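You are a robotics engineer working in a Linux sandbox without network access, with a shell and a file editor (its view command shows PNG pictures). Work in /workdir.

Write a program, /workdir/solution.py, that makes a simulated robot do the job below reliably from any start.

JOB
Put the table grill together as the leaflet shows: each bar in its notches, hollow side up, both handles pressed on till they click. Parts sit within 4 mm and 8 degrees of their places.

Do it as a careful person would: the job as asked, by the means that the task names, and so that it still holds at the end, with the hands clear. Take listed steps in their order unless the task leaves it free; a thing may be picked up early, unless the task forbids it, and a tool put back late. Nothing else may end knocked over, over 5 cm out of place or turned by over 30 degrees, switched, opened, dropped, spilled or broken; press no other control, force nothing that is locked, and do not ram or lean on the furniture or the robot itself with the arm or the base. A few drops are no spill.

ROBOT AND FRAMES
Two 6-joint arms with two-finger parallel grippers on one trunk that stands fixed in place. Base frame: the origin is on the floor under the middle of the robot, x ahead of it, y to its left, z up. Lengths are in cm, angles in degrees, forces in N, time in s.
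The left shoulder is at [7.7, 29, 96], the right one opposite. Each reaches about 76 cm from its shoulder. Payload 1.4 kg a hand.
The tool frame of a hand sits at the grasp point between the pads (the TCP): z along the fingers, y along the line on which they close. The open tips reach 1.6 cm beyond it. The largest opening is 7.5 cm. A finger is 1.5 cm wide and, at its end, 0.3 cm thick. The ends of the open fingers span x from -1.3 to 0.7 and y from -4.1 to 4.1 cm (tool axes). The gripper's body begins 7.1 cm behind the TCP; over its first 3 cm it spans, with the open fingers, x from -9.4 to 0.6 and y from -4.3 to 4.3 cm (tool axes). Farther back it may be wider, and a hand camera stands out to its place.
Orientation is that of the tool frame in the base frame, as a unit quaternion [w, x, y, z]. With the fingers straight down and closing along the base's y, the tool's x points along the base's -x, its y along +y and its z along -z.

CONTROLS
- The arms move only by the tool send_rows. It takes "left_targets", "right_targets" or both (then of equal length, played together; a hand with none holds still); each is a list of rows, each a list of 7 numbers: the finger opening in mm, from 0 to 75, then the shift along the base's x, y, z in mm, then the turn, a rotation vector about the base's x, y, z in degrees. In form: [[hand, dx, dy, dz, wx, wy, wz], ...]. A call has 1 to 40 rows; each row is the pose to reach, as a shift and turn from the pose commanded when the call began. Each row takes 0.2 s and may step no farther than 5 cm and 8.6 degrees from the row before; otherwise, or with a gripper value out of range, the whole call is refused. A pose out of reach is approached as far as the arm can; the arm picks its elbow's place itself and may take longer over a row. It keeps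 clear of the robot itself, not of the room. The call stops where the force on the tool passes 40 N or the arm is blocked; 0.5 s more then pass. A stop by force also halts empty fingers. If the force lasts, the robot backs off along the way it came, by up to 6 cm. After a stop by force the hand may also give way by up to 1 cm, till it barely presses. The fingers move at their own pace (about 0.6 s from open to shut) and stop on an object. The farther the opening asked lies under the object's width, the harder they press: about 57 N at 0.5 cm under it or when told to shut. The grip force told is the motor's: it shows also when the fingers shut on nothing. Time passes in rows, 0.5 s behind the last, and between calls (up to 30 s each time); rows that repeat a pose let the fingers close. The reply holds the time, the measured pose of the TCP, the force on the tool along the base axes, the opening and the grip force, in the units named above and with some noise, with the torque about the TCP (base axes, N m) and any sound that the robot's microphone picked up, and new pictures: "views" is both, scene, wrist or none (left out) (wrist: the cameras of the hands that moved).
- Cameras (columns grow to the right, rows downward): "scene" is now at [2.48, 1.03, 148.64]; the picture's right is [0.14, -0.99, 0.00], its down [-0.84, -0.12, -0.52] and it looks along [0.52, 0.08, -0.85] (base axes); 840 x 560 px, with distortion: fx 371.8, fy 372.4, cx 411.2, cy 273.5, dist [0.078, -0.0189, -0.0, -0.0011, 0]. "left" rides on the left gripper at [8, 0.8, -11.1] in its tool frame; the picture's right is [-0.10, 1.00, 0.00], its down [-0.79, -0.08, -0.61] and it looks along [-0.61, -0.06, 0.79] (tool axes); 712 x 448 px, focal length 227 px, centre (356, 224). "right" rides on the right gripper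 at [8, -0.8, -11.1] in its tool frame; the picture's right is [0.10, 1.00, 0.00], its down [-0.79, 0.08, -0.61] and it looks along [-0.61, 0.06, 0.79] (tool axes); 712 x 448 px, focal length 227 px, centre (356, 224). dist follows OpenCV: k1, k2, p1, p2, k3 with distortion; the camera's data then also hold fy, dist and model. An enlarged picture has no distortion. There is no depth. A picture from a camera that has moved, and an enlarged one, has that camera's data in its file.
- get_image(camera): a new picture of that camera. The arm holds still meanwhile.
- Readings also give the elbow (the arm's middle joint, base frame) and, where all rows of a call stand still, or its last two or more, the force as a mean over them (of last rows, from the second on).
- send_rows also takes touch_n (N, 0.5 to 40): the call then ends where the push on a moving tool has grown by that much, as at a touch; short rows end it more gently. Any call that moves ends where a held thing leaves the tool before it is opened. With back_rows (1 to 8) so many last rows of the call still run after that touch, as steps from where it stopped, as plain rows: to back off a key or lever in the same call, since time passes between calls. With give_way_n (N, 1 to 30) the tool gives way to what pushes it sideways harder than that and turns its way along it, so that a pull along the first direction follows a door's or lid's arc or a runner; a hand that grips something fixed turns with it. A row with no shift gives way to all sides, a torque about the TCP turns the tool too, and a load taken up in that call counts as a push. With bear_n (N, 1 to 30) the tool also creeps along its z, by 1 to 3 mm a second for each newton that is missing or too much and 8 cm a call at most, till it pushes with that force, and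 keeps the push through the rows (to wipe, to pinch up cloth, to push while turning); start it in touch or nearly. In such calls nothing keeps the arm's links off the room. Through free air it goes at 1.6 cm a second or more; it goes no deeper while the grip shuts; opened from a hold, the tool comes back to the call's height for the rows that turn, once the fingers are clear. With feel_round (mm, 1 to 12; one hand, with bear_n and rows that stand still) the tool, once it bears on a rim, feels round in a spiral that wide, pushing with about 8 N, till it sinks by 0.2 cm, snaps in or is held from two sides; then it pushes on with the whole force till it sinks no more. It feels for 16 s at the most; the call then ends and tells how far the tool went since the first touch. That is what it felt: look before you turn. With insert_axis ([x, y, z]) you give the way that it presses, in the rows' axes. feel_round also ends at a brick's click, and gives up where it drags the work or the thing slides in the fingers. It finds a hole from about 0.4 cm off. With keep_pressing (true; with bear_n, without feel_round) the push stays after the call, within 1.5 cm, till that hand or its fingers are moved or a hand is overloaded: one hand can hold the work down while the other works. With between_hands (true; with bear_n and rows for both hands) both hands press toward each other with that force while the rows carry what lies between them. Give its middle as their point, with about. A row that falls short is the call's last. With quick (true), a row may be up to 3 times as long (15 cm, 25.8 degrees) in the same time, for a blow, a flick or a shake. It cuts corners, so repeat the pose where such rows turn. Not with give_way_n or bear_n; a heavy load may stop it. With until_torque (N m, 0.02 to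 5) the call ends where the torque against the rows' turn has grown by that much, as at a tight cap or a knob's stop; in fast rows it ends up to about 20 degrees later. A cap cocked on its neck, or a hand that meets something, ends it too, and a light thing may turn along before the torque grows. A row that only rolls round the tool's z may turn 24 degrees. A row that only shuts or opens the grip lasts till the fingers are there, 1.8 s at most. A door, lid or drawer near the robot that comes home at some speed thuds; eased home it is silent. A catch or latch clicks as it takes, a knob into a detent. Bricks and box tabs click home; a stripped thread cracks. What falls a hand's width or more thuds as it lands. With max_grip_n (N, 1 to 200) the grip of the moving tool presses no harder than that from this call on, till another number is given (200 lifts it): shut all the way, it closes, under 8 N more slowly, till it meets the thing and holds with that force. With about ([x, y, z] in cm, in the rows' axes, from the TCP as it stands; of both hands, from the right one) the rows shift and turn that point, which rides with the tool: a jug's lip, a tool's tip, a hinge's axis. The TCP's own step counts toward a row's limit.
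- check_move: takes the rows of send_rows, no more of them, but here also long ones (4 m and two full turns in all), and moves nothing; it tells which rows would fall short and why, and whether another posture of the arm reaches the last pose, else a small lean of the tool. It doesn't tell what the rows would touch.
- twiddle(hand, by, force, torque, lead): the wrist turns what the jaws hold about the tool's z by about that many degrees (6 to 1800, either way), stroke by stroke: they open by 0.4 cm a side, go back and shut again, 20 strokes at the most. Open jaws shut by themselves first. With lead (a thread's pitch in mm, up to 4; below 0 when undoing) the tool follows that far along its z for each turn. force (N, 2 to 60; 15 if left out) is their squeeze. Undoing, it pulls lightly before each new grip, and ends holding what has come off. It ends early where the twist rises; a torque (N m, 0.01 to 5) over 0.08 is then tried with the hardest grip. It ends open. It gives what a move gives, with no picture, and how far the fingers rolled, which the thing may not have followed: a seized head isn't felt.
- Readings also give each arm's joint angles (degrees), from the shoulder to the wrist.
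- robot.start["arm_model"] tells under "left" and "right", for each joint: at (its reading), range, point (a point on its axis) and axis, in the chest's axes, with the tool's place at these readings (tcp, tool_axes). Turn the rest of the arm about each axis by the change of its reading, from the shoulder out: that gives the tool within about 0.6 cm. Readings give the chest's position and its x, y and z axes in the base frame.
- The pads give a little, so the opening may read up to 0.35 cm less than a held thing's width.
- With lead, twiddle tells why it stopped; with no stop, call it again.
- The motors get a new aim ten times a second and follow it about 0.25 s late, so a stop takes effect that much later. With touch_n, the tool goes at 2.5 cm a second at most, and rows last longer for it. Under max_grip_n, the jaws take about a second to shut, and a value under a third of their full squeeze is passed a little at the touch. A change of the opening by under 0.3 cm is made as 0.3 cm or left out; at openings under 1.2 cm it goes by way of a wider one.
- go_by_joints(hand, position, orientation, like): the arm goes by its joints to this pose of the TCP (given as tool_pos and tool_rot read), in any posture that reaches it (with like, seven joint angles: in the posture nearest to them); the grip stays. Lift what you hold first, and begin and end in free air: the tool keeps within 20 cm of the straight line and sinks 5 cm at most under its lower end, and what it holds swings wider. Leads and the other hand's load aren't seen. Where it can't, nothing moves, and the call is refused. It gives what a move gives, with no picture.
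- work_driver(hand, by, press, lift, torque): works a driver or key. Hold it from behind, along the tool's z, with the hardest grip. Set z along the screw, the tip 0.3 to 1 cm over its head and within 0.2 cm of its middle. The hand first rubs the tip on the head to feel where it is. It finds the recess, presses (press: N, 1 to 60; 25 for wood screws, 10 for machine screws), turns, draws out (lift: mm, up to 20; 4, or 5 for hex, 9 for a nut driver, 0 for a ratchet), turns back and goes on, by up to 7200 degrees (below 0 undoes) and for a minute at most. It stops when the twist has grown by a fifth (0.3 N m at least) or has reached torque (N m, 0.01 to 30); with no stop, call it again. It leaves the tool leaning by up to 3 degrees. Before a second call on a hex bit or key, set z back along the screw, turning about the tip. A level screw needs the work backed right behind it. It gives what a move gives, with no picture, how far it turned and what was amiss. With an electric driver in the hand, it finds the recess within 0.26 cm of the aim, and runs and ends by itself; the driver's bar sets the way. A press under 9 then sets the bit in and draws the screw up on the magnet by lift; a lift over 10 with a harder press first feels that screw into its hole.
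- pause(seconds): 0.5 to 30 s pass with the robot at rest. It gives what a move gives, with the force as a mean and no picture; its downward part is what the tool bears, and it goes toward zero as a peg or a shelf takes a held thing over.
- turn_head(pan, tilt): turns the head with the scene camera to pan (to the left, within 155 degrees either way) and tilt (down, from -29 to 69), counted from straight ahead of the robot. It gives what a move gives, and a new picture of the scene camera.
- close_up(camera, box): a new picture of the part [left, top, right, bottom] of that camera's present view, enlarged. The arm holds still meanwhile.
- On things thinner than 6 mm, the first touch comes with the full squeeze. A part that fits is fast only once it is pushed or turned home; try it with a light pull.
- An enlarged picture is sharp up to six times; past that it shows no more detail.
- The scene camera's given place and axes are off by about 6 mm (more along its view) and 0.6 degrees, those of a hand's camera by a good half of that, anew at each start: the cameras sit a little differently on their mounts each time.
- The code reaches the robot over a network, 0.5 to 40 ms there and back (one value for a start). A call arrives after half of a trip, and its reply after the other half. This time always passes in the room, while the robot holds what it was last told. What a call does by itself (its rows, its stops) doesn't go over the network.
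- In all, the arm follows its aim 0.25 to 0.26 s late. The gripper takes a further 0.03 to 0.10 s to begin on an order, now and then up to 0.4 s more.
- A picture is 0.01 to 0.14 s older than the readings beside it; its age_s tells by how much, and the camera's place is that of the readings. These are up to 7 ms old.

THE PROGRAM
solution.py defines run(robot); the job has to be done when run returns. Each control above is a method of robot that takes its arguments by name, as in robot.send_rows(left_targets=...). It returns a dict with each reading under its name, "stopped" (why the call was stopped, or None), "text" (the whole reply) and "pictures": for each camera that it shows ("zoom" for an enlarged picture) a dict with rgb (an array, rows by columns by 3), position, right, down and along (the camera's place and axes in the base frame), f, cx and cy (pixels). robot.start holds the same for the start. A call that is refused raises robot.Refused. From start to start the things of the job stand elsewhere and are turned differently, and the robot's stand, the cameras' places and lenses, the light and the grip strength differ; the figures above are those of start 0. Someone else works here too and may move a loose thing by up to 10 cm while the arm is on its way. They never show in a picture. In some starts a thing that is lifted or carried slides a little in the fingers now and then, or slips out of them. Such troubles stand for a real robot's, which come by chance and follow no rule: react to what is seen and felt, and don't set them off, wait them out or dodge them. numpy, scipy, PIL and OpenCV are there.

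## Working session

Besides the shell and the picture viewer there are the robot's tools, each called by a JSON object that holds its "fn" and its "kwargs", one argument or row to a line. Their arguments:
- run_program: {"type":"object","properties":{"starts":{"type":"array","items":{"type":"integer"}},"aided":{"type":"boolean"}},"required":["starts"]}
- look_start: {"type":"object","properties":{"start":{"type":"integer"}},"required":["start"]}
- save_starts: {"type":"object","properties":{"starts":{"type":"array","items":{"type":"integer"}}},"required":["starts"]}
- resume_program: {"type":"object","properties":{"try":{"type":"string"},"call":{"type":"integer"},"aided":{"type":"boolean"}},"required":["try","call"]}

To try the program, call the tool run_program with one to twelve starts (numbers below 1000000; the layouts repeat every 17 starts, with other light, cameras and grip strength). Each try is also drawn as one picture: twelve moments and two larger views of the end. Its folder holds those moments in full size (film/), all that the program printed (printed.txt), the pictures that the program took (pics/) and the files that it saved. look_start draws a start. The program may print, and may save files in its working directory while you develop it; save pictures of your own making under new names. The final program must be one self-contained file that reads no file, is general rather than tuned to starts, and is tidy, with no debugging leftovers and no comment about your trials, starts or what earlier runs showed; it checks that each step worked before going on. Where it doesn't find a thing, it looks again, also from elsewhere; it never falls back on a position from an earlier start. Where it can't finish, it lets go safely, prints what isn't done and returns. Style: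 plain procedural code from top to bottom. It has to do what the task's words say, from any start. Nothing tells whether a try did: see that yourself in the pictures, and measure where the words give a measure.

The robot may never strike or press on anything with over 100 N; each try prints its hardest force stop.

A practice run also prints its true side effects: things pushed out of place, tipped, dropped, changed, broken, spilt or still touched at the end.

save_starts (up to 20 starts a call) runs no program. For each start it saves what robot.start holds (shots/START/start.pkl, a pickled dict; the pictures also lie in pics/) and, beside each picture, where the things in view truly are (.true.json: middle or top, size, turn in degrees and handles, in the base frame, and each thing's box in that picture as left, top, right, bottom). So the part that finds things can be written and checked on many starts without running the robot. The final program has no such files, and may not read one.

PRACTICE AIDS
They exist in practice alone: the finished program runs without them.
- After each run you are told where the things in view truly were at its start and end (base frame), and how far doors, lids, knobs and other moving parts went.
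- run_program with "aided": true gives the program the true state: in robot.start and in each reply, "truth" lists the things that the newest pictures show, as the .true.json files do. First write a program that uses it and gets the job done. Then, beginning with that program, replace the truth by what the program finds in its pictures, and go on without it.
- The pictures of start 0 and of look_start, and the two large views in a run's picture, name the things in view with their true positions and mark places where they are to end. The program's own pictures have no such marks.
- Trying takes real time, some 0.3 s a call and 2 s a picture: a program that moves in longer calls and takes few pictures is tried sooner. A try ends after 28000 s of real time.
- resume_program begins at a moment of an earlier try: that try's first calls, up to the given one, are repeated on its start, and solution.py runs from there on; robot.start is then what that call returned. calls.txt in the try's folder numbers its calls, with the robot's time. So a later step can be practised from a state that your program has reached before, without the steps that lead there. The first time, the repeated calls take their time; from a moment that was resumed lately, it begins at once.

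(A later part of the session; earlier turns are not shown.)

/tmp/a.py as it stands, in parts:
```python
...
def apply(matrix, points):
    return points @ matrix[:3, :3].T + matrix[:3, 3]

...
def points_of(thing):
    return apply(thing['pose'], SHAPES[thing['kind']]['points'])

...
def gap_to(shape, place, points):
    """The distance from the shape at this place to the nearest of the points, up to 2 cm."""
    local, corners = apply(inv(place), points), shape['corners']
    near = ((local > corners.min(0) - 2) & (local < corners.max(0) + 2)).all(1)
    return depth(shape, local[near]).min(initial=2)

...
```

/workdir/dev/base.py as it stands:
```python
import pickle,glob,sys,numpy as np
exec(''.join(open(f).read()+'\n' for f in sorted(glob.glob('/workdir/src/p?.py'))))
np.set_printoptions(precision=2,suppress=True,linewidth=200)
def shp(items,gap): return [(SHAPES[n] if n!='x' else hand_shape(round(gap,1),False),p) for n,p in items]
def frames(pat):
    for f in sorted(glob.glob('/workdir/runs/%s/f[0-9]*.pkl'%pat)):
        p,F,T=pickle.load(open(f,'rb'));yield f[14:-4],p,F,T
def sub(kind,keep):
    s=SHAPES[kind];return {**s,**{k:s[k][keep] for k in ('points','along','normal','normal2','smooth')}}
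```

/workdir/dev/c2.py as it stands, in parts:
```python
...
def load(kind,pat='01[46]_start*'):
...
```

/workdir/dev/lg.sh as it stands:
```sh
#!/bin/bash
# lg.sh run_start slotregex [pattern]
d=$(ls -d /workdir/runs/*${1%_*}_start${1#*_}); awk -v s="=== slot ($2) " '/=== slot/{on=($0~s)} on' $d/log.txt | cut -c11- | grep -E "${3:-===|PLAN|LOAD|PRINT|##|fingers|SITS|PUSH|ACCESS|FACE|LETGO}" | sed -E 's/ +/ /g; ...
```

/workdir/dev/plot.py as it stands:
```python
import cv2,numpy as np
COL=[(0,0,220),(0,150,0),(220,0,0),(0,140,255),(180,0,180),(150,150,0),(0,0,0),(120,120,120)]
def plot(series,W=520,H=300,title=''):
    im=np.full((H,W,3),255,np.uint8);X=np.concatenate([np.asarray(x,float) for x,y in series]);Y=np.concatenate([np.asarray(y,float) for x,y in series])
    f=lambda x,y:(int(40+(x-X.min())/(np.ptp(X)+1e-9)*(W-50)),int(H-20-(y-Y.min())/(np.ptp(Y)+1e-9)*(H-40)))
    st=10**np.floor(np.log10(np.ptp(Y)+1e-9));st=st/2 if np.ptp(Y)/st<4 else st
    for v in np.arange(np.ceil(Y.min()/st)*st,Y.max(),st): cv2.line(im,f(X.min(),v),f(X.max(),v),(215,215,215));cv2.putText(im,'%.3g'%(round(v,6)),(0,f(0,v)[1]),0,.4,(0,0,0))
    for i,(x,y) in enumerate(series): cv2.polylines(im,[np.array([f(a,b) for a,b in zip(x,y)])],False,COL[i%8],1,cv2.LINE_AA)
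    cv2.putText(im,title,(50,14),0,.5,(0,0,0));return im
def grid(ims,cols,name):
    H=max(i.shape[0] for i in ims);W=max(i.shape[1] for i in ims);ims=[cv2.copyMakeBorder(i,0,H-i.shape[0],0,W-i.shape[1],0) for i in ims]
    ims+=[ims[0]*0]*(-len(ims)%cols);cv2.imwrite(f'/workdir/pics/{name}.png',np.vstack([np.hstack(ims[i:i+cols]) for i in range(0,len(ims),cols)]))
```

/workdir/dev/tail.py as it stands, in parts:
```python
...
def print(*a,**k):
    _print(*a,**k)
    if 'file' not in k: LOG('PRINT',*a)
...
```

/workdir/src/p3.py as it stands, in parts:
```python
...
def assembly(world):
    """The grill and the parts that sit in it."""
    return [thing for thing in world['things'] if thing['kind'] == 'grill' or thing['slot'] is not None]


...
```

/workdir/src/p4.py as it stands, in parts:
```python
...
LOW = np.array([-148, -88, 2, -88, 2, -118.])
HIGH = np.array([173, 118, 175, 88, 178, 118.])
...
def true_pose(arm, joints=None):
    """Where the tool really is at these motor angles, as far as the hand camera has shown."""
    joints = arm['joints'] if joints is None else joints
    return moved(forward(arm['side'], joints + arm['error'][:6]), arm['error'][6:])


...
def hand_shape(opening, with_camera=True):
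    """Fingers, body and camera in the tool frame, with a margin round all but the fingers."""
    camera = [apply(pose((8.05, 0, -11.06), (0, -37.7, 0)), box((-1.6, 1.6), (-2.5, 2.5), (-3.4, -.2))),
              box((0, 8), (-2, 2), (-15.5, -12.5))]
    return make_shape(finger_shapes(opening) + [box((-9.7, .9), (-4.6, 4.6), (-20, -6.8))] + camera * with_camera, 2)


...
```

```bash
cd /workdir; dev/lg.sh 020_16 '5|6' '===|PLAN|INSPECT|PRINT|SITS|LOAD|fingers|##|table|FALLEN|LOWER' | cut -c1-170 | tail -48
```

```text
table gri(58,9,1) bar(45,29,-0) bar(40,33,1) han(34,39,88 r88) bar(43,45,63) han(40,-4,3 r88) 
=== slot 6 bar call 278
PLAN bar 1.8 left (56.7 7.0 85.5 y2 t38 l0) (56.3 6.9 85.5 y1 t38 l0) 
PRINT the bar is no longer where it was
table gri(58,9,1) bar(45,29,-0) bar(40,33,1) bar(43,45,62) han(34,39,88 r88) han(40,-4,3 r88) 
=== slot 6 bar call 289
PLAN bar 2.1 left (55.9 7.3 84.5 y2 t30 l-3) (54.7 7.0 85.5 y1 t30 l0) 
 fingers 0 1.91 57.7
 LOAD 300 est [1.1 -1.36 11.19] est-true [1.18 0.48 -1.71] yaw 1/-1 tilt 3/46 slid 0.2 1
 LOAD 302 est [-0.05 -1.69 13.25] est-true [1.14 0.53 -1.75] yaw 0/0 tilt 1/43 slid 0.0 1
 LOAD 305 est [0.28 -1.87 12.22] est-true [1.17 0.56 -1.68] yaw 0/0 tilt 1/43 slid 0.1 1
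 LOWER True bar [0. 0.] [-0.37 0.2 -0.26 1.83 1.81 0.03]
 fingers 2.6 2.6 0.0
 SITS False 312 bar est [-1.58 -1.81 10.16] est-true [-0.1 0.01 0.06] yaw -0/0 tilt 0/0 0.75 0.70
PRINT the bar does not sit as it should
table gri(58,9,1) bar(45,29,-0) bar(40,33,1) han(34,40,88 r88) bar(43,45,62) han(40,-3,3 r88) 
=== slot 6 bar call 318
PLAN bar 2.1 left (54.7 7.2 85.5 y1 t30 l0) (56.3 7.2 85.5 y1 t30 l0) 
 fingers 0 1.96 57.5
 LOAD 328 est [-1.38 -1.85 12.87] est-true [0. -0.04 0.07] yaw 0/0 tilt 1/1 slid 0.0 0
 LOAD 330 est [-0.04 -1.68 13.33] est-true [-0.06 -0.03 -0.07] yaw -0/0 tilt 0/1 slid 0.0 0
 LOAD 332 est [0.25 -1.89 12.62] est-true [-0.07 -0.04 0.02] yaw 0/0 tilt 1/2 slid 0.0 0
 LOWER True bar [0. 0.] [-0.1 0.08 0.11 0.29 1.71 0.02]
 fingers 2.6 2.65 0.1
 SITS True 338 bar est [-0.08 -1.8 10.18] est-true [-0.1 -0.06 0.08] yaw -0/0 tilt 0/0 0.72 0.73
table gri(58,9,1) bar(43,45,62) bar(45,29,-0) bar(40,33,1) han(34,39,89 r88) han(40,-4,3 r88) 
=== slot 6 bar call 344
PLAN bar 2.6 left (56.8 5.2 85.6 y1 t44 l0) (56.2 7.1 85.5 y1 t44 l0) 
PRINT the bar is no longer where it was
table gri(58,9,1) bar(45,29,-0) bar(40,33,0) bar(43,45,62) han(34,40,88 r88) han(40,-3,3 r88) 
=== slot 6 bar call 355
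PLAN bar 2.7 left (56.9 5.4 85.5 y1 t44 l0) (56.3 7.2 85.5 y1 t44 l0) 
PRINT the bar is no longer where it was
table gri(58,9,1) bar(45,29,-0) bar(40,33,1) han(34,39,88 r88) bar(43,45,63) han(40,-4,3 r88) 
=== slot 6 bar call 366
PLAN bar 3.2 left (55.2 5.0 85.5 y1 t44 l0) (54.7 6.9 85.5 y1 t44 l0) 
PRINT the bar is no longer where it was
table gri(58,9,1) bar(43,45,62) bar(40,33,1) bar(45,29,-0) han(34,39,88 r88) han(40,-4,3 r88) 
=== slot 6 bar call 377
PLAN bar 5.5 left (53.7 5.1 85.5 y1 t43 l5) (53.2 7.0 85.5 y1 t44 l0) 
PRINT the bar is no longer where it was
table gri(58,9,1) bar(45,29,-0) bar(40,33,1) han(34,40,88 r88) bar(43,45,62) han(40,-3,3 r88) 
PRINT not done: the bar of step 7 is not in its place
PRINT not done: the bar of step 8 is not in its place
PRINT not done: the bar of step 9 is not in its place
PRINT not done: the bar of step 10 is not in its place
PRINT not done: the handle of step 11 is not in its place
PRINT not done: the handle of step 12 is not in its place
```

```bash
cd /workdir; dev/lg.sh 020_3 '[0-9]+' '===|PRINT|SITS|##|LOWER' | cut -c1-140 | head -70
```

```text
=== slot 0 pan call 5
=== slot 0 pan call 32
 LOWER False pan [0. 0.] [0.16 0.08 0.56 0.43 -0.15 0.22]
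 LOWER False pan [-0.22 0. ] [0.19 0.21 0.73 0.02 -0.73 -0.11]
 LOWER False pan [0.22 0. ] [0.28 0.01 0.7 0.12 -0.52 -0.11]
 LOWER False pan [0. 0.22] [0.37 0.25 0.72 -0.03 -0.77 -0.14]
 LOWER False pan [0. -0.22] [0.36 0.12 0.66 -0.04 -0.37 0.03]
PRINT the pan does not go down into its place
=== slot 0 pan call 115
 LOWER True pan [0. 0.] [-0.12 -0.04 0.1 -0.31 0.48 -0.1 ]
 SITS True 142 pan est [-0.23 -0.05 5.16] est-true [-0.18 0.05 0.16] yaw -0/0 tilt 1/0 0.80 0.81
=== slot 1 grate call 148
 LOWER True grate [0. 0.] [-0.1 0.11 0.1 -0.15 1.07 -0.5 ]
 SITS True 174 grate est [-0.19 0.09 7.67] est-true [-0.24 -0.01 0.17] yaw -1/-1 tilt 1/0 0.76 0.75
=== slot 2 cup call 180
 LOWER True cup [0. 0.] [-0.16 -0.11 -0.01 -0.26 -0.2 -2.75]
 SITS True 202 cup est [-10.41 -0.09 4.81] est-true [-0.16 0.01 0.01] yaw -3/43 tilt 0/0 0.79 0.79
=== slot 3 gutter call 208
 LOWER True gutter [0. 0.] [0.01 0.09 0.36 0.13 0.8 0.24]
 SITS True 239 gutter est [-9.31 -0.08 7.89] est-true [-0.16 0.02 -0.11] yaw -0/-1 tilt 0/0 0.78 0.79
=== slot 4 bar call 246
 LOWER True bar [0. 0.] [-0.3 -0.03 0.21 -0.19 1.01 0.13]
 SITS True 270 bar est [-0.23 -9. 10.11] est-true [-0.08 -0. 0.01] yaw 0/0 tilt 0/0 0.72 0.76
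=== slot 5 bar call 276
 LOWER True bar [0. 0.] [-0.27 -0.08 0.06 -0.43 1.35 0.2 ]
 SITS True 299 bar est [-0.25 -5.39 10.11] est-true [-0.1 0.01 0.01] yaw -0/0 tilt 0/0 0.75 0.76
=== slot 6 bar call 305
 LOWER True bar [0. 0.] [-0.03 -0.02 0.47 -0.3 3.38 0.1 ]
 SITS True 336 bar est [-0.06 -1.78 10.14] est-true [-0.11 0.02 0.04] yaw -0/0 tilt 0/0 0.72 0.72
=== slot 7 bar call 342
 LOWER True bar [0. 0.] [-0.22 -0.17 0.14 -1.02 0.65 0. ]
 SITS True 367 bar est [-0.25 1.83 10.12] est-true [-0.1 0.03 0.02] yaw 0/0 tilt 0/0 0.76 0.75
=== slot 8 bar call 373
 LOWER True bar [0. 0.] [-0.27 0.12 0.24 1.61 1.89 0.22]
 SITS True 397 bar est [-0.22 5.4 10.15] est-true [-0.07 0. 0.05] yaw -0/0 tilt 0/0 0.77 0.77
=== slot 9 bar call 403
 LOWER True bar [0. 0.] [-0.11 0.02 0.19 0.55 1.49 -0.02]
 SITS True 430 bar est [-0.29 9.02 10.15] est-true [-0.24 0.02 0.05] yaw -0/0 tilt 0/0 0.76 0.76
=== slot 10 handle call 436
 LOWER False handle [0. 0.] [0.05 0.09 1.98 1.85 -2.5 -7.99]
 LOWER False handle [-0.22 0. ] [-0.17 0.05 1.43 1.22 -1.79 -9.62]
 LOWER False handle [0.22 0. ] [0.05 0.19 2. 2.44 -0.61 -10.18]
 LOWER False handle [0. 0.22] [-0.07 0.35 2.22 2.49 -0.83 -9.2 ]
 LOWER True handle [0. -0.22] [-0.17 -0.09 0.34 0.49 -0.4 -9.91]
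 ## 493 None heard: snap
=== slot 5 bar call 502
PRINT the right hand camera does not show what it should
=== slot 5 bar call 511
PRINT the right hand camera does not show what it should
=== slot 5 bar call 520
PRINT the right hand camera does not show what it should
=== slot 5 bar call 529
PRINT the right hand camera does not show what it should
=== slot 5 bar call 538
PRINT the right hand camera does not show what it should
=== slot 5 bar call 547
PRINT the right hand camera does not show what it should
=== slot 5 bar call 556
PRINT the right hand camera does not show what it should
PRINT not done: the bar of step 6 is not in its place
PRINT not done: the handle of step 12 is not in its place
```

```bash
cd /workdir; dev/lg.sh 020_16 '5|6' '===|PLAN|INSPECT|PRINT|SITS|LOAD|fingers|##|table|FALLEN|LOWER|fit bar' | cut -c1-150 | head -62 | tail -44; dev/lg.sh 020_16 '6' 'v3(43|54) fit bar' 
```

```text
 fingers 2.6 2.55 0.1
 v219 fit bar 1 0.76 505 [-0.13 -0.03 0.01 0.14 -0.16 -0.09]
 v219 fit bar 1 0.76 511 [-0.07 -0.01 0.15 0.69 -1.31 -0.05]
 SITS True 219 bar est [-0.14 -5.43 10.15] est-true [-0.09 -0.08 0.05] yaw -0/0 tilt 0/0 0.76 0.76
 v225 fit bar 1 0.83 507 [0.02 -0. 0. 0.17 -0.18 -0.01]
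 v225 fit bar 1 0.82 509 [0.17 0.02 -0.17 0.99 -0.57 -0.01]
 v225 fit bar 1 0.81 512 [-0.05 0.04 -0.01 0.24 -0.07 0.03]
 v225 fit bar 1 0.81 563 [0.14 0.1 -0.27 1.98 -0.58 0.05]
table gri(58,9,1) bar(42,-10,-0) bar(45,29,-0) bar(40,33,1) bar(43,45,62) han(34,39,88 r88) han(40,-4,3 r88) 
=== slot 6 bar call 225
 INSPECT 226 bar [41.92 -9.87 73.78] roll 0 -> 1 ([41.5, -9.5, 75.0], 0) 1:240 1:156 -97:16 78:-42 -90:-50 164:-52
PLAN bar 0.8 left (39.9 -9.9 76.3 y0 t37 l1) (56.2 7.0 85.5 y1 t38 l0) 
 v229 fit bar 1 0.78 491 [0.36 -0.04 -0.04 -0. -0.38 -0.25]
 v229 fit bar 1 0.78 484 [0.41 -0.04 -0.06 0.04 -0.68 -0.16]
 v231 fit bar 1 0.74 597 [0.01 -0. 0.01 -0.26 -0.12 0.06]
 v231 fit bar 1 0.75 606 [0.01 -0.01 0.02 -0.52 -0.21 0.08]
 fingers 0 1.93 58.3
 v236 fit bar 1 0.72 433 [-0.01 0.02 -0.01 0.65 -0.12 0.13]
 v236 fit bar 1 0.72 427 [-0. 0.02 -0.01 1.01 -0.08 -0.13]
 LOAD 236 est [-16.07 -18.37 3.42] est-true [0.1 0.1 -0.18] yaw -2/-2 tilt 1/1 slid 0.0 1
 v239 fit bar 1 0.69 426 [0. 0.01 -0.04 0.29 -0.11 -0.21]
 v239 fit bar 1 0.69 428 [0.01 0.01 -0.03 0.47 -0.03 -0.35]
 LOAD 239 est [-0.02 -1.94 13.84] est-true [0.07 0. -0.06] yaw -0/0 tilt 1/2 slid 0.0 0
 v242 fit bar 1 0.72 421 [0.01 0. -0.01 0.11 0.2 -0.08]
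 v242 fit bar 1 0.71 423 [0.01 0. -0.01 0.18 0.21 -0.15]
 LOAD 242 est [0.09 -1.92 12.67] est-true [-0.03 -0.08 -0.03] yaw 0/0 tilt 1/1 slid 0.0 0
 LOWER True bar [0. 0.] [-0.18 0.01 0.33 0.38 1.92 0.1 ]
 fingers 2.6 2.65 0.1
 v248 fit bar 1 0.72 453 [-0.18 -0.02 0.01 0.11 -0.06 -0.13]
 v248 fit bar 1 0.72 503 [-0.23 0.02 0.12 1.04 -0.25 -0.11]
 SITS True 248 bar est [-0.18 -1.82 10.15] est-true [-0. -0.08 0.05] yaw -0/0 tilt 0/0 0.72 0.72
 v254 fit bar 1 0.82 511 [-0.01 -0.01 -0. 0.17 -0.16 -0.01]
 v254 fit bar 1 0.82 447 [-0.63 -0.01 -0.56 0.87 6.2 -0.19]
 v254 fit bar 1 0.81 516 [-0.06 0.03 -0.01 0.24 -0.07 0.04]
 v254 fit bar 1 0.81 563 [0.16 0.09 -0.29 1.96 -0.59 0.06]
 v254 fit bar 1 0.76 386 [0.56 -1.81 -0.01 -0.28 0.07 0.15]
 v254 fit bar 1 0.80 351 [0.52 -1.92 -0.11 -3.91 2.37 0.37]
table gri(58,9,1) bar(45,29,-0) bar(40,33,1) bar(43,45,62) han(34,39,88 r88) han(40,-4,3 r88) 
=== slot 6 bar call 254
PLAN bar 2.6 left (56.6 5.2 85.5 y1 t38 l0) (56.2 7.0 85.5 y1 t38 l0) 
 v257 fit bar 1 0.66 458 [0.14 0. -0.02 0.15 -0.05 -0.04]
 v257 fit bar 1 0.66 444 [0.1 0.06 0.08 1.88 -0.24 -0.01]
 v259 fit bar 1 0.62 436 [-0.02 -0. -0.03 0.32 0.04 -0.09]
 v259 fit bar 1 0.67 321 [1.69 -0.38 -0.09 -11.36 0.18 -0.12]
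```

```bash
cd /workdir; dev/lg.sh 020_3 '10' '.' | grep -v "fit grill 11" | cut -c1-150 | head -64
```

```text
=== slot 10 handle call 436
 INSPECT 437 handle [43.81 -2.62 75.45] roll 89 -> -89 ([43.6, -2.6, 75.5], 88) -89:41 89:-8 88:-51 89:-66 89:-67 -88:-68
PLAN handle 4.0 right (43.9 -2.3 76.0 y82 t15 l0) (62.4 -20.1 83.4 y-100 t-74 l0) 
 travel (43.6 -4.3 81.0 y82 t15 l0) [0.05 -0.04 -0.04 -0.04 -0.27 -0.05] q [34. 43. 83. 42. 77. -45.]
 v441 fit grill 13 0.73 2842 [0.35 0.09 0.03 0.25 0.3 0.78]
 locate [-0.16 -0.13 -0.07 -0.25 -0.3 -0.78] err [-0.44 0.52 -0.35 1.89 1.93 -0.7 0.2 0.54 -0.33]
 v441 fit handle 1 0.71 74 [-0.26 0.04 -0.01 -0.03 0.01 -0.26]
 v441 fit handle 1 0.71 74 [-0.26 0.06 -0.03 -0.38 -0.19 -0.32]
 v441 match handle 0.70
 glide [0.23 2.12 -2.59] left [-0.15 -0.11 -0.28] want [1.93 5.18 -2.97 -2.69 0. 1.5 ] short [0.01 0.27 0.17 0.04 0. -0.19]
 v443 fit grill 13 0.69 2343 [0.06 0.05 0.04 -0.37 -0.1 0.57]
 locate [0.04 -0. 0.02 0.37 0.1 -0.57] err [-0.52 0.5 -0.38 1.69 1.68 -0.14 0.2 0.46 -0.34]
 v443 fit handle 1 0.70 88 [-0.07 0.1 -0.01 0.02 -0. -0.29]
 v443 fit handle 1 0.70 90 [-0.07 0.12 -0.04 0.12 0.1 -0.46]
 v443 match handle 0.69
 glide [0.31 0.38 -0.19] left [0.07 0.12 -0.02] want [0. 0.31 0. -1.29 -0.51 -0.38] short [0. 0.04 0. -0.33 -0.2 0.01]
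 glide [-0.8 -0.58 -2.4 ] left [-0.08 -0.06 0.05] want [0. 3.1 0. 0. 0. 0. ] short [0. -0.03 -0.09 0.39 0. 0. ]
 glide [0.24 0.24 0.02] left [-0.02 0.06 0. ] want [0. 0. 0. -0.78 -0.2 0. ] short [0. 0. 0. -0.05 -0.19 0. ]
 fingers 0 2.71 54.7
 glide [-0. -0. 2.49] left [0.08 0.02 0.17] want [0. -3.29 0. 2.03 0.69 3.47] short [0. -0.26 0.07 -0.06 0.08 -0.13]
 v449 fit grill 12 0.70 2198 [0.05 -0.02 -0.13 -0.11 -0.15 0.14]
 locate [-0.05 0.04 0.15 0.11 0.15 -0.14] err [-0.52 0.4 -0.41 1.85 1.54 0.03 0.2 0.47 -0.29]
 v449 fit handle 1 0.69 94 [0.05 -0.01 0.06 0.02 0.85 0.01]
 v449 fit handle 1 0.71 95 [0.06 -0.02 0.06 0.04 1.32 0.08]
 LOAD 449 est [-19.2 2.57 3.82] est-true [-0.25 0.17 0.02] yaw -12/39 tilt 88/88 slid 0.1 1
 travel (62.4 -20.3 87.2 y-100 t-73 l0) [0.06 0.12 -0.47 -0.83 0.17 0.18] q [-8. 79. 37. 55. 15. 98.]
 locate [-1.4 0.58 0.65 -0.07 1.51 -2.94] err [-3.29 -1.17 1.88 2.19 1.87 0.47 -1.26 3.71 0.09]
 v454 fit handle 1 0.79 98 [0.02 -0.01 -0.03 -0.02 3.81 -0.07]
 v454 fit handle 1 0.81 97 [0.05 -0.01 -0.07 -0.06 5.18 -0.15]
 LOAD 454 est [-1.42 -13.93 14.7 ] est-true [0.94 -0.44 0.4 ] yaw -13/-10 tilt 4/6 slid 0.1 4
 glide [1.55 -0.44 -2.22] left [0.24 -0.06 0.32] want [-0.01 1.16 0. -7.81 4.8 4.7 ] short [-0.01 0.24 -1.32 0.57 0.2 0.11]
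 glide [0.22 -0.06 -0.01] left [-0.01 -0. -0.02] want [0. 0. 0. -0.89 0.18 0.94] short [0. 0. 0. 0.14 0.06 0.12]
 locate [-0.56 0.29 -0.33 0.49 -1.19 -1.02] err [-3.82 -0.59 1.85 -1.12 1.3 2.28 -2.38 4.63 -0.07]
 v457 fit handle 1 0.81 97 [0.04 -0. -0.05 0. 1.01 -0.01]
 v457 fit handle 1 0.82 100 [0.06 0. -0.08 -0.03 1.34 -0.14]
 LOAD 457 est [-0.45 -14.1 11.92] est-true [0.36 -0.06 0.02] yaw -17/-12 tilt 3/3 slid 0.1 1
 glide [0.56 -0.23 0.18] left [0.13 -0.05 0.28] want [0. -0.91 0. 0. 2.32 2.69] short [0. -0.17 -0.76 0.9 0.65 -0.2 ]
 glide [0.13 -0.05 0.27] left [0.03 -0.01 0.36] want [0. -0.47 0. 0. 0.61 0. ] short [0. 0.08 -1.3 2.02 0.18 -0.21]
 glide [0.02 -0.02 0.38] left [-0.02 0.03 -0. ] want [0. -0.56 0. 0.91 0.27 0.52] short [0. 0.47 -0.55 0.24 -0.64 0.01]
 glide [-0.51 0.1 -2.54] left [-0.35 -0.03 -2.01] want [0. 2.68 0. 0. 0. 0. ] short [0. 1.25 -0.17 2.32 2.5 -0.06]
 PUSH 1.5 [62.46 -19.41 85.57] [0.08 0. 0.11] 
 LOWER False handle [0. 0.] [0.05 0.09 1.98 1.85 -2.5 -7.99]
 glide [-0.14 -0.07 0.41] left [0.08 -0.04 0.31] want [0. -1.6 0. 4.04 2.68 -0.74] short [0. -0.61 0.16 0.22 0.6 0.08]
 glide [0.07 -0.05 0.31] left [0.11 -0.01 0.27] want [0. -0.58 0. 0.53 0.69 0. ] short [0. -0.14 -0.1 -0.47 -0.2 0. ]
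 glide [0.11 -0. 0.19] left [0.07 -0.01 0.06] want [0. 0. 0. -0.91 -0.42 0. ] short [0. 0.06 -0.09 -0.39 -0.15 0.09]
 locate [-0.41 -0.19 -0.01 0.05 -0.39 -1.06] err [-4.32 -0.61 1.88 -2.77 1.35 3.67 -3.2 5.05 -0.21]
 v466 fit handle 1 0.81 100 [0.02 -0. -0.03 -0.04 0.32 -0.12]
 v466 fit handle 1 0.81 100 [0.03 0.01 -0.03 -0.12 0.47 -0.34]
 LOAD 466 est [-0.58 -14.5 11.98] est-true [-0.13 -0.11 -0.02] yaw -20/-14 tilt 1/1 slid 0.0 0
 glide [0.46 0.14 0.11] left [-0.11 0.14 -0.03] want [0.27 0. 0. -1.91 0.22 2.18] short [0.1 0. 0.17 0.13 -0.23 -0.15]
 glide [-0.11 0.14 -0.04] left [0.02 0.1 -0.16] want [0.11 0. 0. 0.46 0. -0.31] short [0.11 0. 0.48 -0.96 0. 0.2 ]
 glide [0.04 0.1 0.03] left [-0.01 0.02 0.08] want [0.1 0. 0. -0.33 0. 0. ] short [0.02 0. -0.23 0.45 0. 0. ]
 glide [-0.51 0.11 -2.63] left [-0.35 -0.02 -1.83] want [0. 2.74 0. 0. 0. 0. ] short [0. 1.05 0.12 2.01 2.03 0. ]
 PUSH 1.5 [62.24 -19.42 85.39] [0.07 -0.03 -0.26] 
 LOWER False handle [-0.22 0. ] [-0.17 0.05 1.43 1.22 -1.79 -9.62]
 glide [0.51 -0.07 0.97] left [0.23 0.1 0.47] want [0.15 -1.66 0. 0.88 1.95 1.94] short [0.11 0.36 -1.26 -0. -0.57 0.13]
 glide [0.22 0.1 0.41] left [0.06 -0.11 0. ] want [0.11 0. 0. -1.66 -0.86 0.84] short [-0.09 0. 0.19 -0.69 -0.12 0.15]
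 glide [0.08 -0.04 0.02] left [-0. -0.02 0.1 ] want [0. -0.17 0. 0. 0.52 0. ] short [0. -0.17 -0.21 0.73 0.36 -0.22]
 locate [-0.03 0.14 -0.12 -0.24 -0.09 0.05] err [-4.27 -0.57 1.91 -2.81 1.56 3.49 -3.22 5.14 -0.22]
 v475 fit handle 1 0.82 100 [0.01 -0. -0. -0.01 0.01 -0.04]
 v475 fit handle 1 0.83 101 [0.01 0. -0.01 -0.06 0.04 -0.15]
 LOAD 475 est [0.32 -14.13 11.85] est-true [-0.08 -0.16 0.15] yaw -21/-15 tilt 1/1 slid 0.0 0
 glide [-0.01 -0.22 0.15] left [0.05 -0.06 0.04] want [-0.23 0. 0. 0. -0.53 0.35] short [-0.05 0. -0.07 0. 0.01 0.25]
 glide [-0.47 0.1 -2.4 ] left [-0.25 -0.05 -2.03] want [0. 2.48 0. 0. 0. 0. ] short [0. 0.92 0.78 0.69 2.37 -0. ]
```

```bash
cd /workdir/dev; python v.py 020_3 2 0.7 449 454 457 466; ls ../runs/020_start3/film | head -20; cat v.py
```

```text
00_0s.png
01_53s.png
02_102s.png
03_160s.png
04_247s.png
05_374s.png
06_477s.png
07_591s.png
08_703s.png
09_841s.png
10_924s.png
11_986s.png
import sys,cv2,glob
from plot import grid
# usage: v.py run_start cols scale [x0,y0,x1,y1] n n n
d=glob.glob('/workdir/runs/*%s_start%s'%tuple(sys.argv[1].split('_')))[0];cols=int(sys.argv[2]);sc=float(sys.argv[3]);ims=[];crop=None
for a in sys.argv[4:]:
    if ',' in a: crop=list(map(int,a.split(',')));continue
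    f=d+'/v%03d.jpg'%int(a) if a.isdigit() else glob.glob(d+'/pics/%03d_*.png'%int(a[1:]))[0] if a[0]=='p' else sorted(glob.glob(d+'/film/*'))[int(a[1:])]
    im=cv2.imread(f)
    if a[0]=='p' and im.shape[1]<900: im=cv2.resize((255*(im/255)**.65).astype('uint8'),None,fx=2,fy=2,interpolation=cv2.INTER_CUBIC)
    if crop: im=im[crop[1]:crop[3],crop[0]:crop[2]]
    im=cv2.resize(im,None,fx=sc,fy=sc,interpolation=cv2.INTER_AREA if sc<1 else cv2.INTER_CUBIC);cv2.putText(im,a,(5,18),0,.6,(0,255,255),2);ims.append(im)
grid(ims,cols,'o1')
```

View /workdir/pics/o1.png

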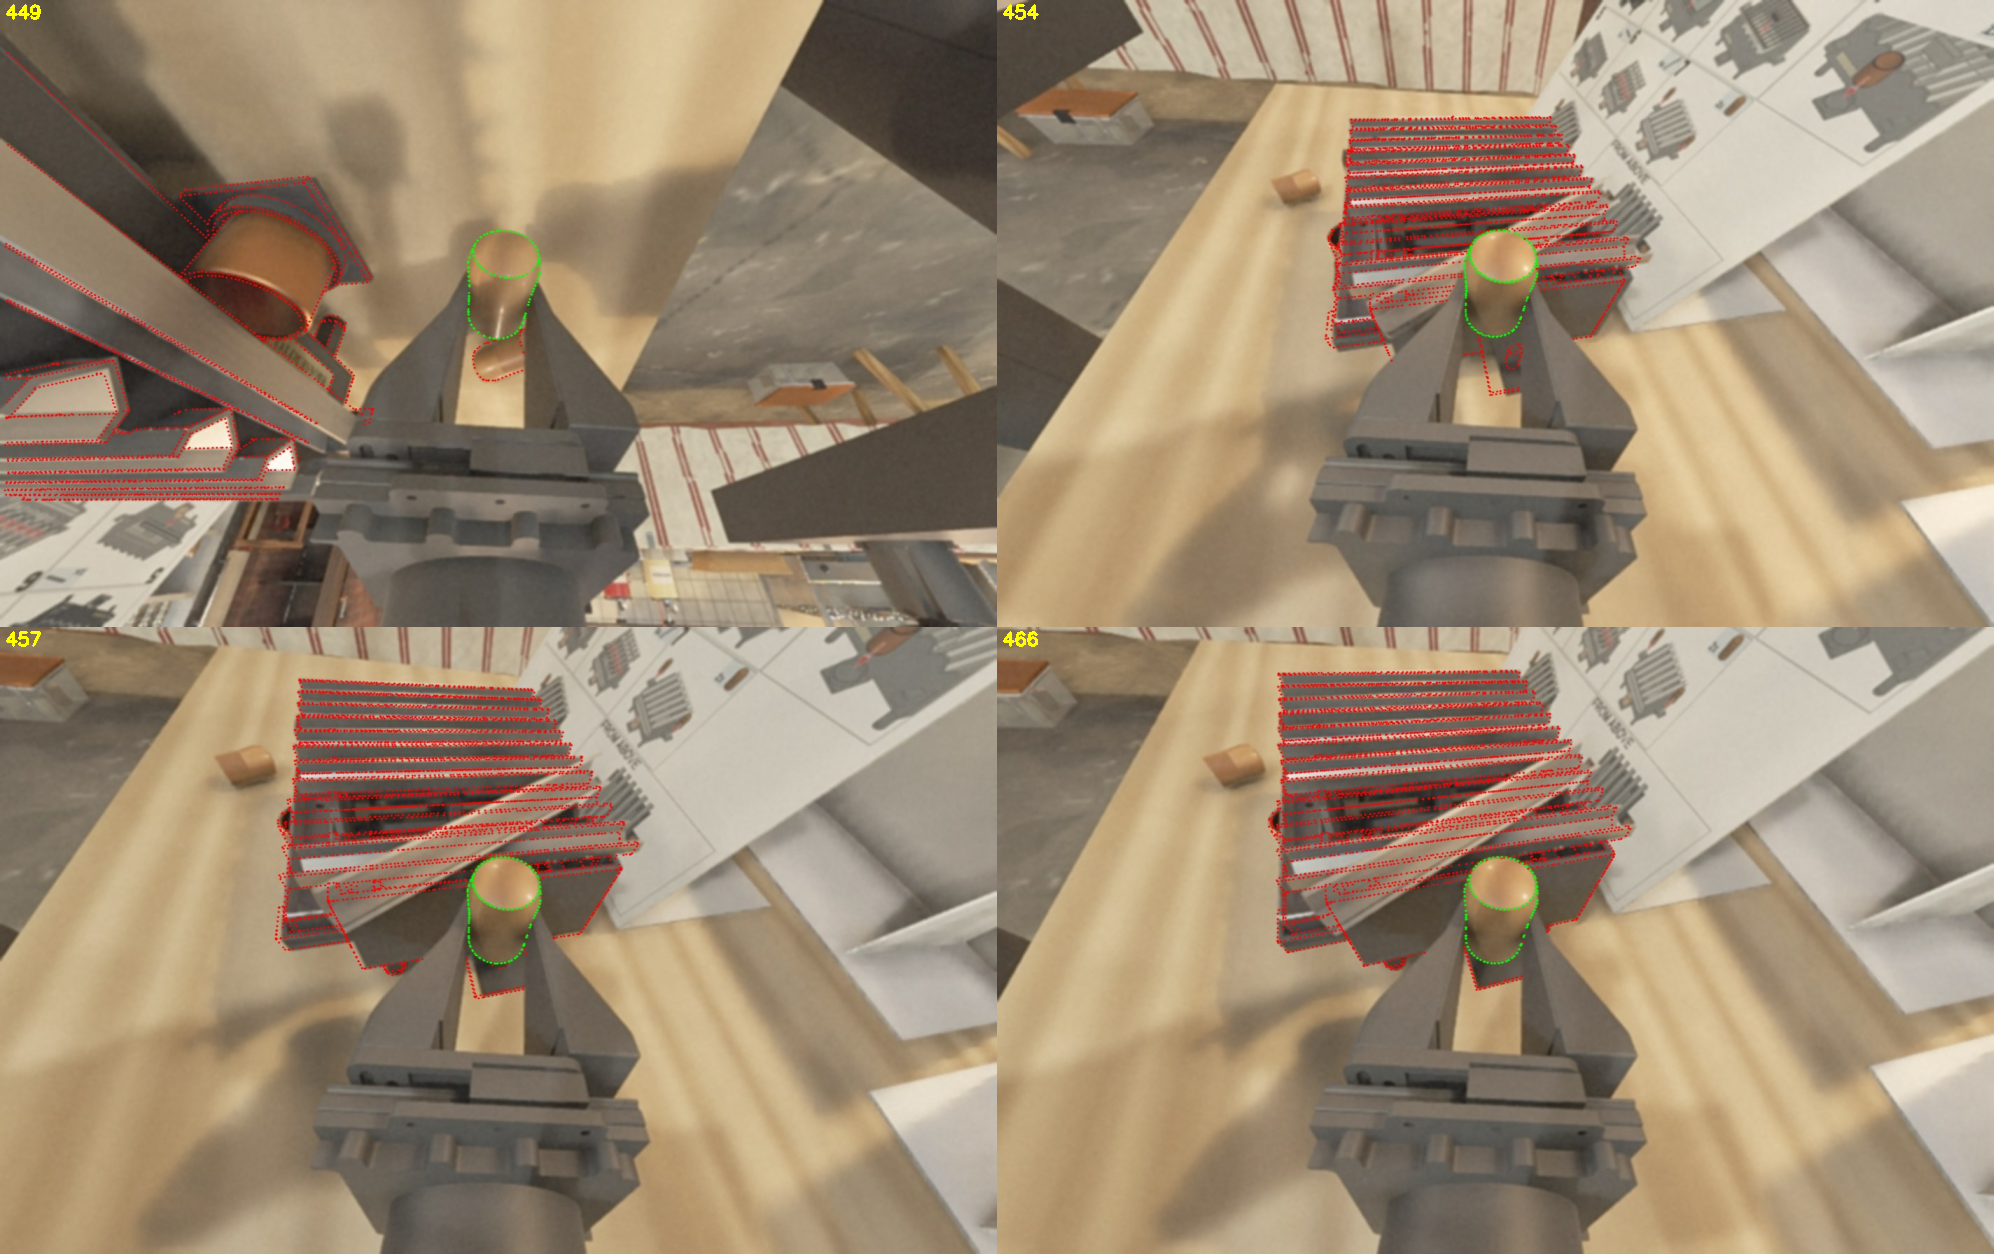

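```bash
cd /workdir/dev; cat > t1.py <<'E'
exec(open('/workdir/dev/base.py').read())
import re
def desc(T):
    y,l,p=Rotation.from_matrix(T[:3,:3]).as_euler('ZXY',degrees=True);return '(%.1f %.1f %.1f y%d t%d l%d)'%(*T[:3,3],round(y),round(180-p%360),round(l))
d=glob.glob('/workdir/runs/*%s_start%s'%tuple(sys.argv[1].split('_')))[0];D=pickle.load(open(d+'/D.pkl','rb'));lo,hi=map(int,sys.argv[2:4])
wf=[f for f in sorted(glob.glob(d+'/w*.pkl')) if int(f[-7:-4])<=lo][-1];W=pickle.load(open(wf,'rb'))
for r in D:
    if r['t']=='drv' and lo<=r['n']<=hi and len(r['path'])>6:
        arm=[a for a in W['arms'] if a['name']==r['arm']][0];pts=np.vstack([points_of(t) for t in assembly(W)])
        print('n',r['n'],r['arm'],len(r['path']),'end',r['q'].round())
        for q in r['path'][::int(sys.argv[4])]:
            qc=np.clip(q,LOW,HIGH);T=true_pose(arm,qc);print('  ',desc(T),q.round(),'CLIP' if abs(q-qc).max()>0 else '','gap %.1f'%gap_to(hand_shape(3),T,pts),'low %.1f'%apply(T,hand_shape(3)['corners'])[:,2].min())
E
python t1.py 020_3 449 454 3; sed -n '449,456p' ../runs/020_start3/calls.txt | cut -c1-150
```

```text
n 453 right 61 end [-8. 79. 37. 55. 15. 98.]
   (43.6 -2.1 79.3 y79 t15 l1) [ 36.  47.  79.  41.  77. -41.]  gap 2.0 low 77.7
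   (43.6 -2.1 87.4 y79 t15 l1) [ 36.  42.  69.  56.  77. -41.]  gap 2.0 low 85.8
   (43.6 -2.1 90.4 y79 t15 l1) [ 36.  41.  64.  62.  78. -40.]  gap 2.0 low 88.8
   (43.9 -2.4 90.4 y76 t14 l1) [ 36.  43.  61.  64.  79. -38.]  gap 2.0 low 88.9
   (44.5 -3.0 90.6 y71 t11 l1) [ 36.  46.  56.  68.  81. -34.]  gap 2.0 low 89.1
   (45.3 -3.8 90.8 y63 t7 l1) [ 35.  52.  44.  76.  84. -27.]  gap 2.0 low 89.3
   (46.3 -5.0 90.7 y52 t3 l0) [ 33.  63.  24.  90.  87. -18.] CLIP gap 2.0 low 89.2
   (46.9 -6.7 89.7 y39 t2 l0) [30. 64. 24. 94. 88. -8.] CLIP gap 2.0 low 88.1
   (47.6 -8.5 88.3 y25 t0 l1) [ 27.  66.  24. 100.  87.   3.] CLIP gap 2.0 low 86.7
   (48.4 -10.3 87.0 y10 t-3 l5) [ 22.  68.  24. 105.  83.  13.] CLIP gap 2.0 low 85.3
   (49.2 -11.9 86.1 y-6 t-8 l9) [ 17.  70.  24. 109.  77.  22.] CLIP gap 1.6 low 84.2
   (50.2 -13.3 85.8 y-21 t-15 l15) [ 11.  71.  24. 113.  69.  30.] CLIP gap 0.7 low 83.7
   (51.5 -14.5 86.4 y-36 t-24 l19) [  6.  73.  24. 114.  59.  37.] CLIP gap 0.2 low 84.2
   (52.9 -15.6 87.8 y-52 t-36 l22) [  1.  74.  24. 114.  48.  44.] CLIP gap 0.8 low 85.5
   (54.5 -16.7 89.7 y-66 t-48 l22) [ -2.  75.  24. 111.  38.  51.] CLIP gap 2.0 low 85.6
   (56.1 -17.6 91.9 y-79 t-59 l17) [ -5.  75.  24. 105.  29.  60.] CLIP gap 2.0 low 86.0
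   (57.7 -18.5 93.9 y-89 t-67 l8) [-6. 76. 24. 95. 22. 72.] CLIP gap 2.0 low 87.1
   (59.9 -19.3 95.0 y-96 t-71 l1) [-7. 76. 24. 83. 18. 85.]  gap 2.0 low 88.0
   (62.1 -19.9 95.3 y-99 t-72 l1) [-8. 76. 24. 73. 16. 95.]  gap 2.0 low 88.1
   (62.5 -20.0 94.2 y-100 t-73 l1) [-8. 75. 29. 67. 16. 97.]  gap 2.0 low 86.9
   (62.5 -20.0 87.2 y-100 t-73 l1) [-8. 80. 35. 56. 16. 97.]  gap 2.0 low 79.8
449 749.9 s get_image
450 754.9 s send_rows
451 759.4 s send_rows
452 764.2 s send_rows
453 765.5 s send_rows
454 765.5 s get_image
455 767.9 s send_rows
456 769.4 s send_rows
```

```bash
cd /workdir; for s in 10 11 12; do echo "-- $s"; grep -B4 -A3 -m1 "fell short" runs/020_start$s/log.txt | cut -c6-190; done; tail -22 runs/020_start12/log.txt | cut -c6-150; tail -32 runs/020_start12/calls.txt | head -20 | cut -c1-200
```

```text
-- 10
 793   PUSH 23 [63.03 11.13 84.12] [ 0.01  0.01 -0.17] clicked
 793   LETGO handle [63.04 11.14 83.94]
 794   fingers 4.4 4.39 0.1
 797     glide [0.02 0.   4.82] left [0.03 0.   0.13] want [ 0.   -5.77  0.47  5.15  0.    0.1 ] short [ 0.   -0.19  0.13 -0.2   0.03  0.  ]
 802 PRINT the left arm fell short
 805    travel (20.2 61.8 102.0 y65 t17 l3) [ 0.88 -0.09 -0.52 -1.35 -0.93  0.68] q [-66.   9.  86.  70.  91.  -2.]
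 807   v460 fit grill 13 0.75 4263 [-0.03  0.11  0.6   0.14  0.01  0.04]
 807   v460 fit cup 1 0.80 72 [-0.12 -0.04  0.   -0.    0.04 -0.26]
-- 11
 772   PUSH 23 [61.58 20.69 84.06] [ 0.01  0.   -0.26] clicked
 772   LETGO handle [61.59 20.69 83.8 ]
 773   fingers 4.4 4.44 0.1
 775     glide [-0.  -0.   4.8] left [ 0.03  0.   -0.26] want [ 0.   -7.14  3.47  3.67  0.   -0.01] short [ 0.    1.02 -1.61  1.63  0.   -0.35]
 781 PRINT the left arm fell short
 785    travel (18.9 61.8 101.5 y66 t16 l2) [ 0.37 -0.25 -0.68 -1.79 -0.16  0.83] q [-65.   9.  85.  70.  91.  -1.]
 787   v446 fit grill 13 0.77 4252 [-0.08 -0.16  0.05  0.25  0.21  0.02]
 787   v446 fit cup 1 0.80 73 [-0.07  0.01  0.   -0.02  0.07  0.75]
-- 12
 737   PUSH 23 [60.53 17.56 83.89] [ 0.02  0.03 -0.27] clicked
 737   LETGO handle [60.56 17.59 83.62]
 738   fingers 4.4 4.39 0.1
 740     glide [-0.    0.01  4.8 ] left [0.01 0.   0.1 ] want [ 0.   -6.02  0.    5.24  0.    0.45] short [ 0.   -0.14  0.05 -0.08  0.   -0.04]
 745 PRINT the left arm fell short
 747 PRINT the left arm fell short
 748 PRINT the left arm fell short
 749 PRINT the left arm fell short
 726    locate [ 0.02 -0.08 -0.06  0.22 -0.06 -0.14] err [ 0.7   0.1  -0.16  1.22 -0.21 -2.99  1.37 -1.03 -0.41]
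 726   v418 fit handle 1 0.83 94 [ 0.03  0.01 -0.06 -0.06 -0.14 -0.09]
 726   v418 fit handle 1 0.84 99 [ 0.06  0.02 -0.12 -0.13 -0.33 -0.23]
 726   LOAD 418 est [ 0.2  14.37 12.49] est-true [0.14 0.06 0.09] yaw 19/-12 tilt 1/1 slid 0.1 0
 729     glide [-0.62 -0.07 -2.92] left [-0.3  -0.03 -0.31] want [0.   3.38 0.   0.   0.   0.  ] short [ 0.    0.3  -0.12  1.48  0.    0.  ]
 731   PUSH 1.5 [60.48 17.55 83.88] [0.05 0.01 0.01] 
 731   LOWER True handle [0. 0.] [-0.06  0.    0.19  0.36  0.38 -1.23]
 736   ## 421 None heard: snap
 737   PUSH 23 [60.53 17.56 83.89] [ 0.02  0.03 -0.27] clicked
 737   LETGO handle [60.56 17.59 83.62]
 738   fingers 4.4 4.39 0.1
 740     glide [-0.    0.01  4.8 ] left [0.01 0.   0.1 ] want [ 0.   -6.02  0.    5.24  0.    0.45] short [ 0.   -0.14  0.05 -0.08  0.   -0.04]
 745 PRINT the left arm fell short
 747 PRINT the left arm fell short
 748 PRINT the left arm fell short
 749 PRINT the left arm fell short
 750 PRINT the left arm fell short
 751 PRINT the left arm fell short
 752 PRINT the left arm fell short
 754 PRINT the left arm fell short
 755 PRINT the left arm fell short
 755 END
403 703.6 s send_rows
404 704.8 s send_rows
405 704.8 s get_image
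406 707.0 s send_rows
407 707.1 s get_image
408 708.6 s send_rows
409 710.3 s send_rows
410 712.0 s send_rows
411 713.9 s send_rows
412 713.9 s get_image
413 718.6 s send_rows
414 723.2 s send_rows
415 724.3 s send_rows
416 724.3 s get_image
417 726.6 s send_rows
418 726.6 s get_image
419 729.2 s send_rows
420 731.5 s send_rows
421 736.1 s send_rows
422 737.2 s send_rows
```

```bash
cd /workdir; dev/lg.sh 020_13 '1' '===|PLAN|PRINT|ACCESS|table|fingers|LOAD' | head -30; dev/lg.sh 020_15 '2' '===|PLAN|PRINT|table|fingers|LOAD|##|LETGO|travel' | head -14
```

```text
=== slot 1 grate call 73
PLAN grate inf
ACCESS 13.3 ['(73.2 -31.8 75.3 y-2 t47 l0)', '(63.7 -31.5 75.4 y-2 t30 l0)'] [('bar', array([54.46, -31.2 ]))]
PLAN bar inf
PRINT there is no way to take the grate
table gri(63,-0,0) cup(55,-39,2) han(38,12,139 r89) gut(39,-4,84) han(46,-1,104 r89) bar(45,-20,3) bar(45,28,172) bar(47,-25,2) gra(78,-32,178) bar(54
=== slot 1 grate call 77
PLAN grate inf
ACCESS 20.4 ['(73.3 -31.7 75.3 y-1 t47 l0)', '(63.8 -31.5 75.4 y-1 t30 l0)'] [('bar', array([54.49, -31.13]))]
PLAN bar inf
PRINT there is no way to take the grate
table gri(63,-0,0) cup(55,-39,3) han(38,12,139 r88) gut(39,-4,84) han(46,-2,103 r89) bar(45,-21,3) gra(78,-32,-2) bar(54,-31,1) bar(45,28,172) bar(47,
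=== slot 1 grate call 81
PLAN grate inf
ACCESS 11.1 ['(73.2 -31.8 75.2 y-2 t47 l0)', '(63.6 -31.6 75.3 y-2 t29 l0)'] [('bar', array([54.35, -31.25]))]
PLAN bar inf
PRINT there is no way to take the grate
table gri(63,-0,0) cup(55,-39,-3) han(38,12,139 r89) bar(45,-20,3) gut(39,-4,84) bar(47,-25,2) han(46,-2,103 r89) gra(78,-32,-2) bar(45,28,173) bar(54
=== slot 1 grate call 85
PLAN grate inf
ACCESS 15.6 ['(73.3 -31.8 75.2 y-2 t47 l0)', '(63.7 -31.5 75.4 y-2 t30 l0)'] [('bar', array([54.41, -31.19]))]
PLAN bar inf
PRINT there is no way to take the grate
table gri(63,-0,0) cup(55,-39,3) han(39,12,139 r88) gut(39,-4,84) han(46,-1,103 r89) bar(45,28,172) bar(45,-20,3) bar(47,-25,2) gra(78,-32,178) bar(54
=== slot 1 grate call 89
PLAN grate inf
ACCESS 20.0 ['(73.3 -31.7 75.3 y-1 t47 l0)', '(63.8 -31.5 75.4 y-1 t30 l0)'] [('bar', array([54.48, -31.13]))]
PLAN bar inf
PRINT there is no way to take the grate
table gri(63,-0,0) cup(55,-39,3) han(38,12,139 r88) gut(39,-4,84) han(46,-2,103 r89) bar(45,-21,3) gra(78,-32,-2) bar(54,-31,1) bar(45,28,172) bar(47,
=== slot 2 cup call 103
PLAN cup 0.7 left (41.1 -6.6 76.9 y-81 t34 l1) (49.1 4.4 79.7 y0 t34 l0) 
 travel (40.8 -4.6 81.9 y-81 t34 l1) [0.38 -0.24 0.47 -0.42 -0.79 0.18] q [41. 39. 94. 20. 69. -35.]
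 fingers 0 3.8 51.5
 LOAD 116 est [-18.9 -11.25 4.36] est-true [-0.15 -0.05 -0.04] yaw 7/12 tilt 2/1 slid 0.1 1
 ## 117 stopped in row 8 (left hand): the held thing left the tool; the commanded pose is now the measured one heard: thud, thud
 LETGO cup [41.3 -7.06 87.56]
PRINT the cup slipped out of the fingers
 travel (20.2 60.2 101.2 y65 t15 l1) [0.07 0.05 -0.09 -0.07 0.15 0.06] q [-65. 10. 85. 70. 90. -0.]
table gri(60,4,0) bar(39,-15,-1) han(40,15,-168 r88) bar(42,25,-0) gut(32,6,86) bar(44,42,41) bar(45,32,-0) bar(41,-31,166) han(40,5,-118 r89) bar(44,
=== slot 2 cup call 124
PRINT no cup is to be seen
table gri(60,4,0) bar(39,-15,-1) han(40,15,-168 r88) bar(44,42,41) bar(42,24,-0) bar(41,-32,166) gut(32,6,86) bar(45,32,0) han(40,4,-117 r89) bar(44,-
=== slot 2 cup call 127
```

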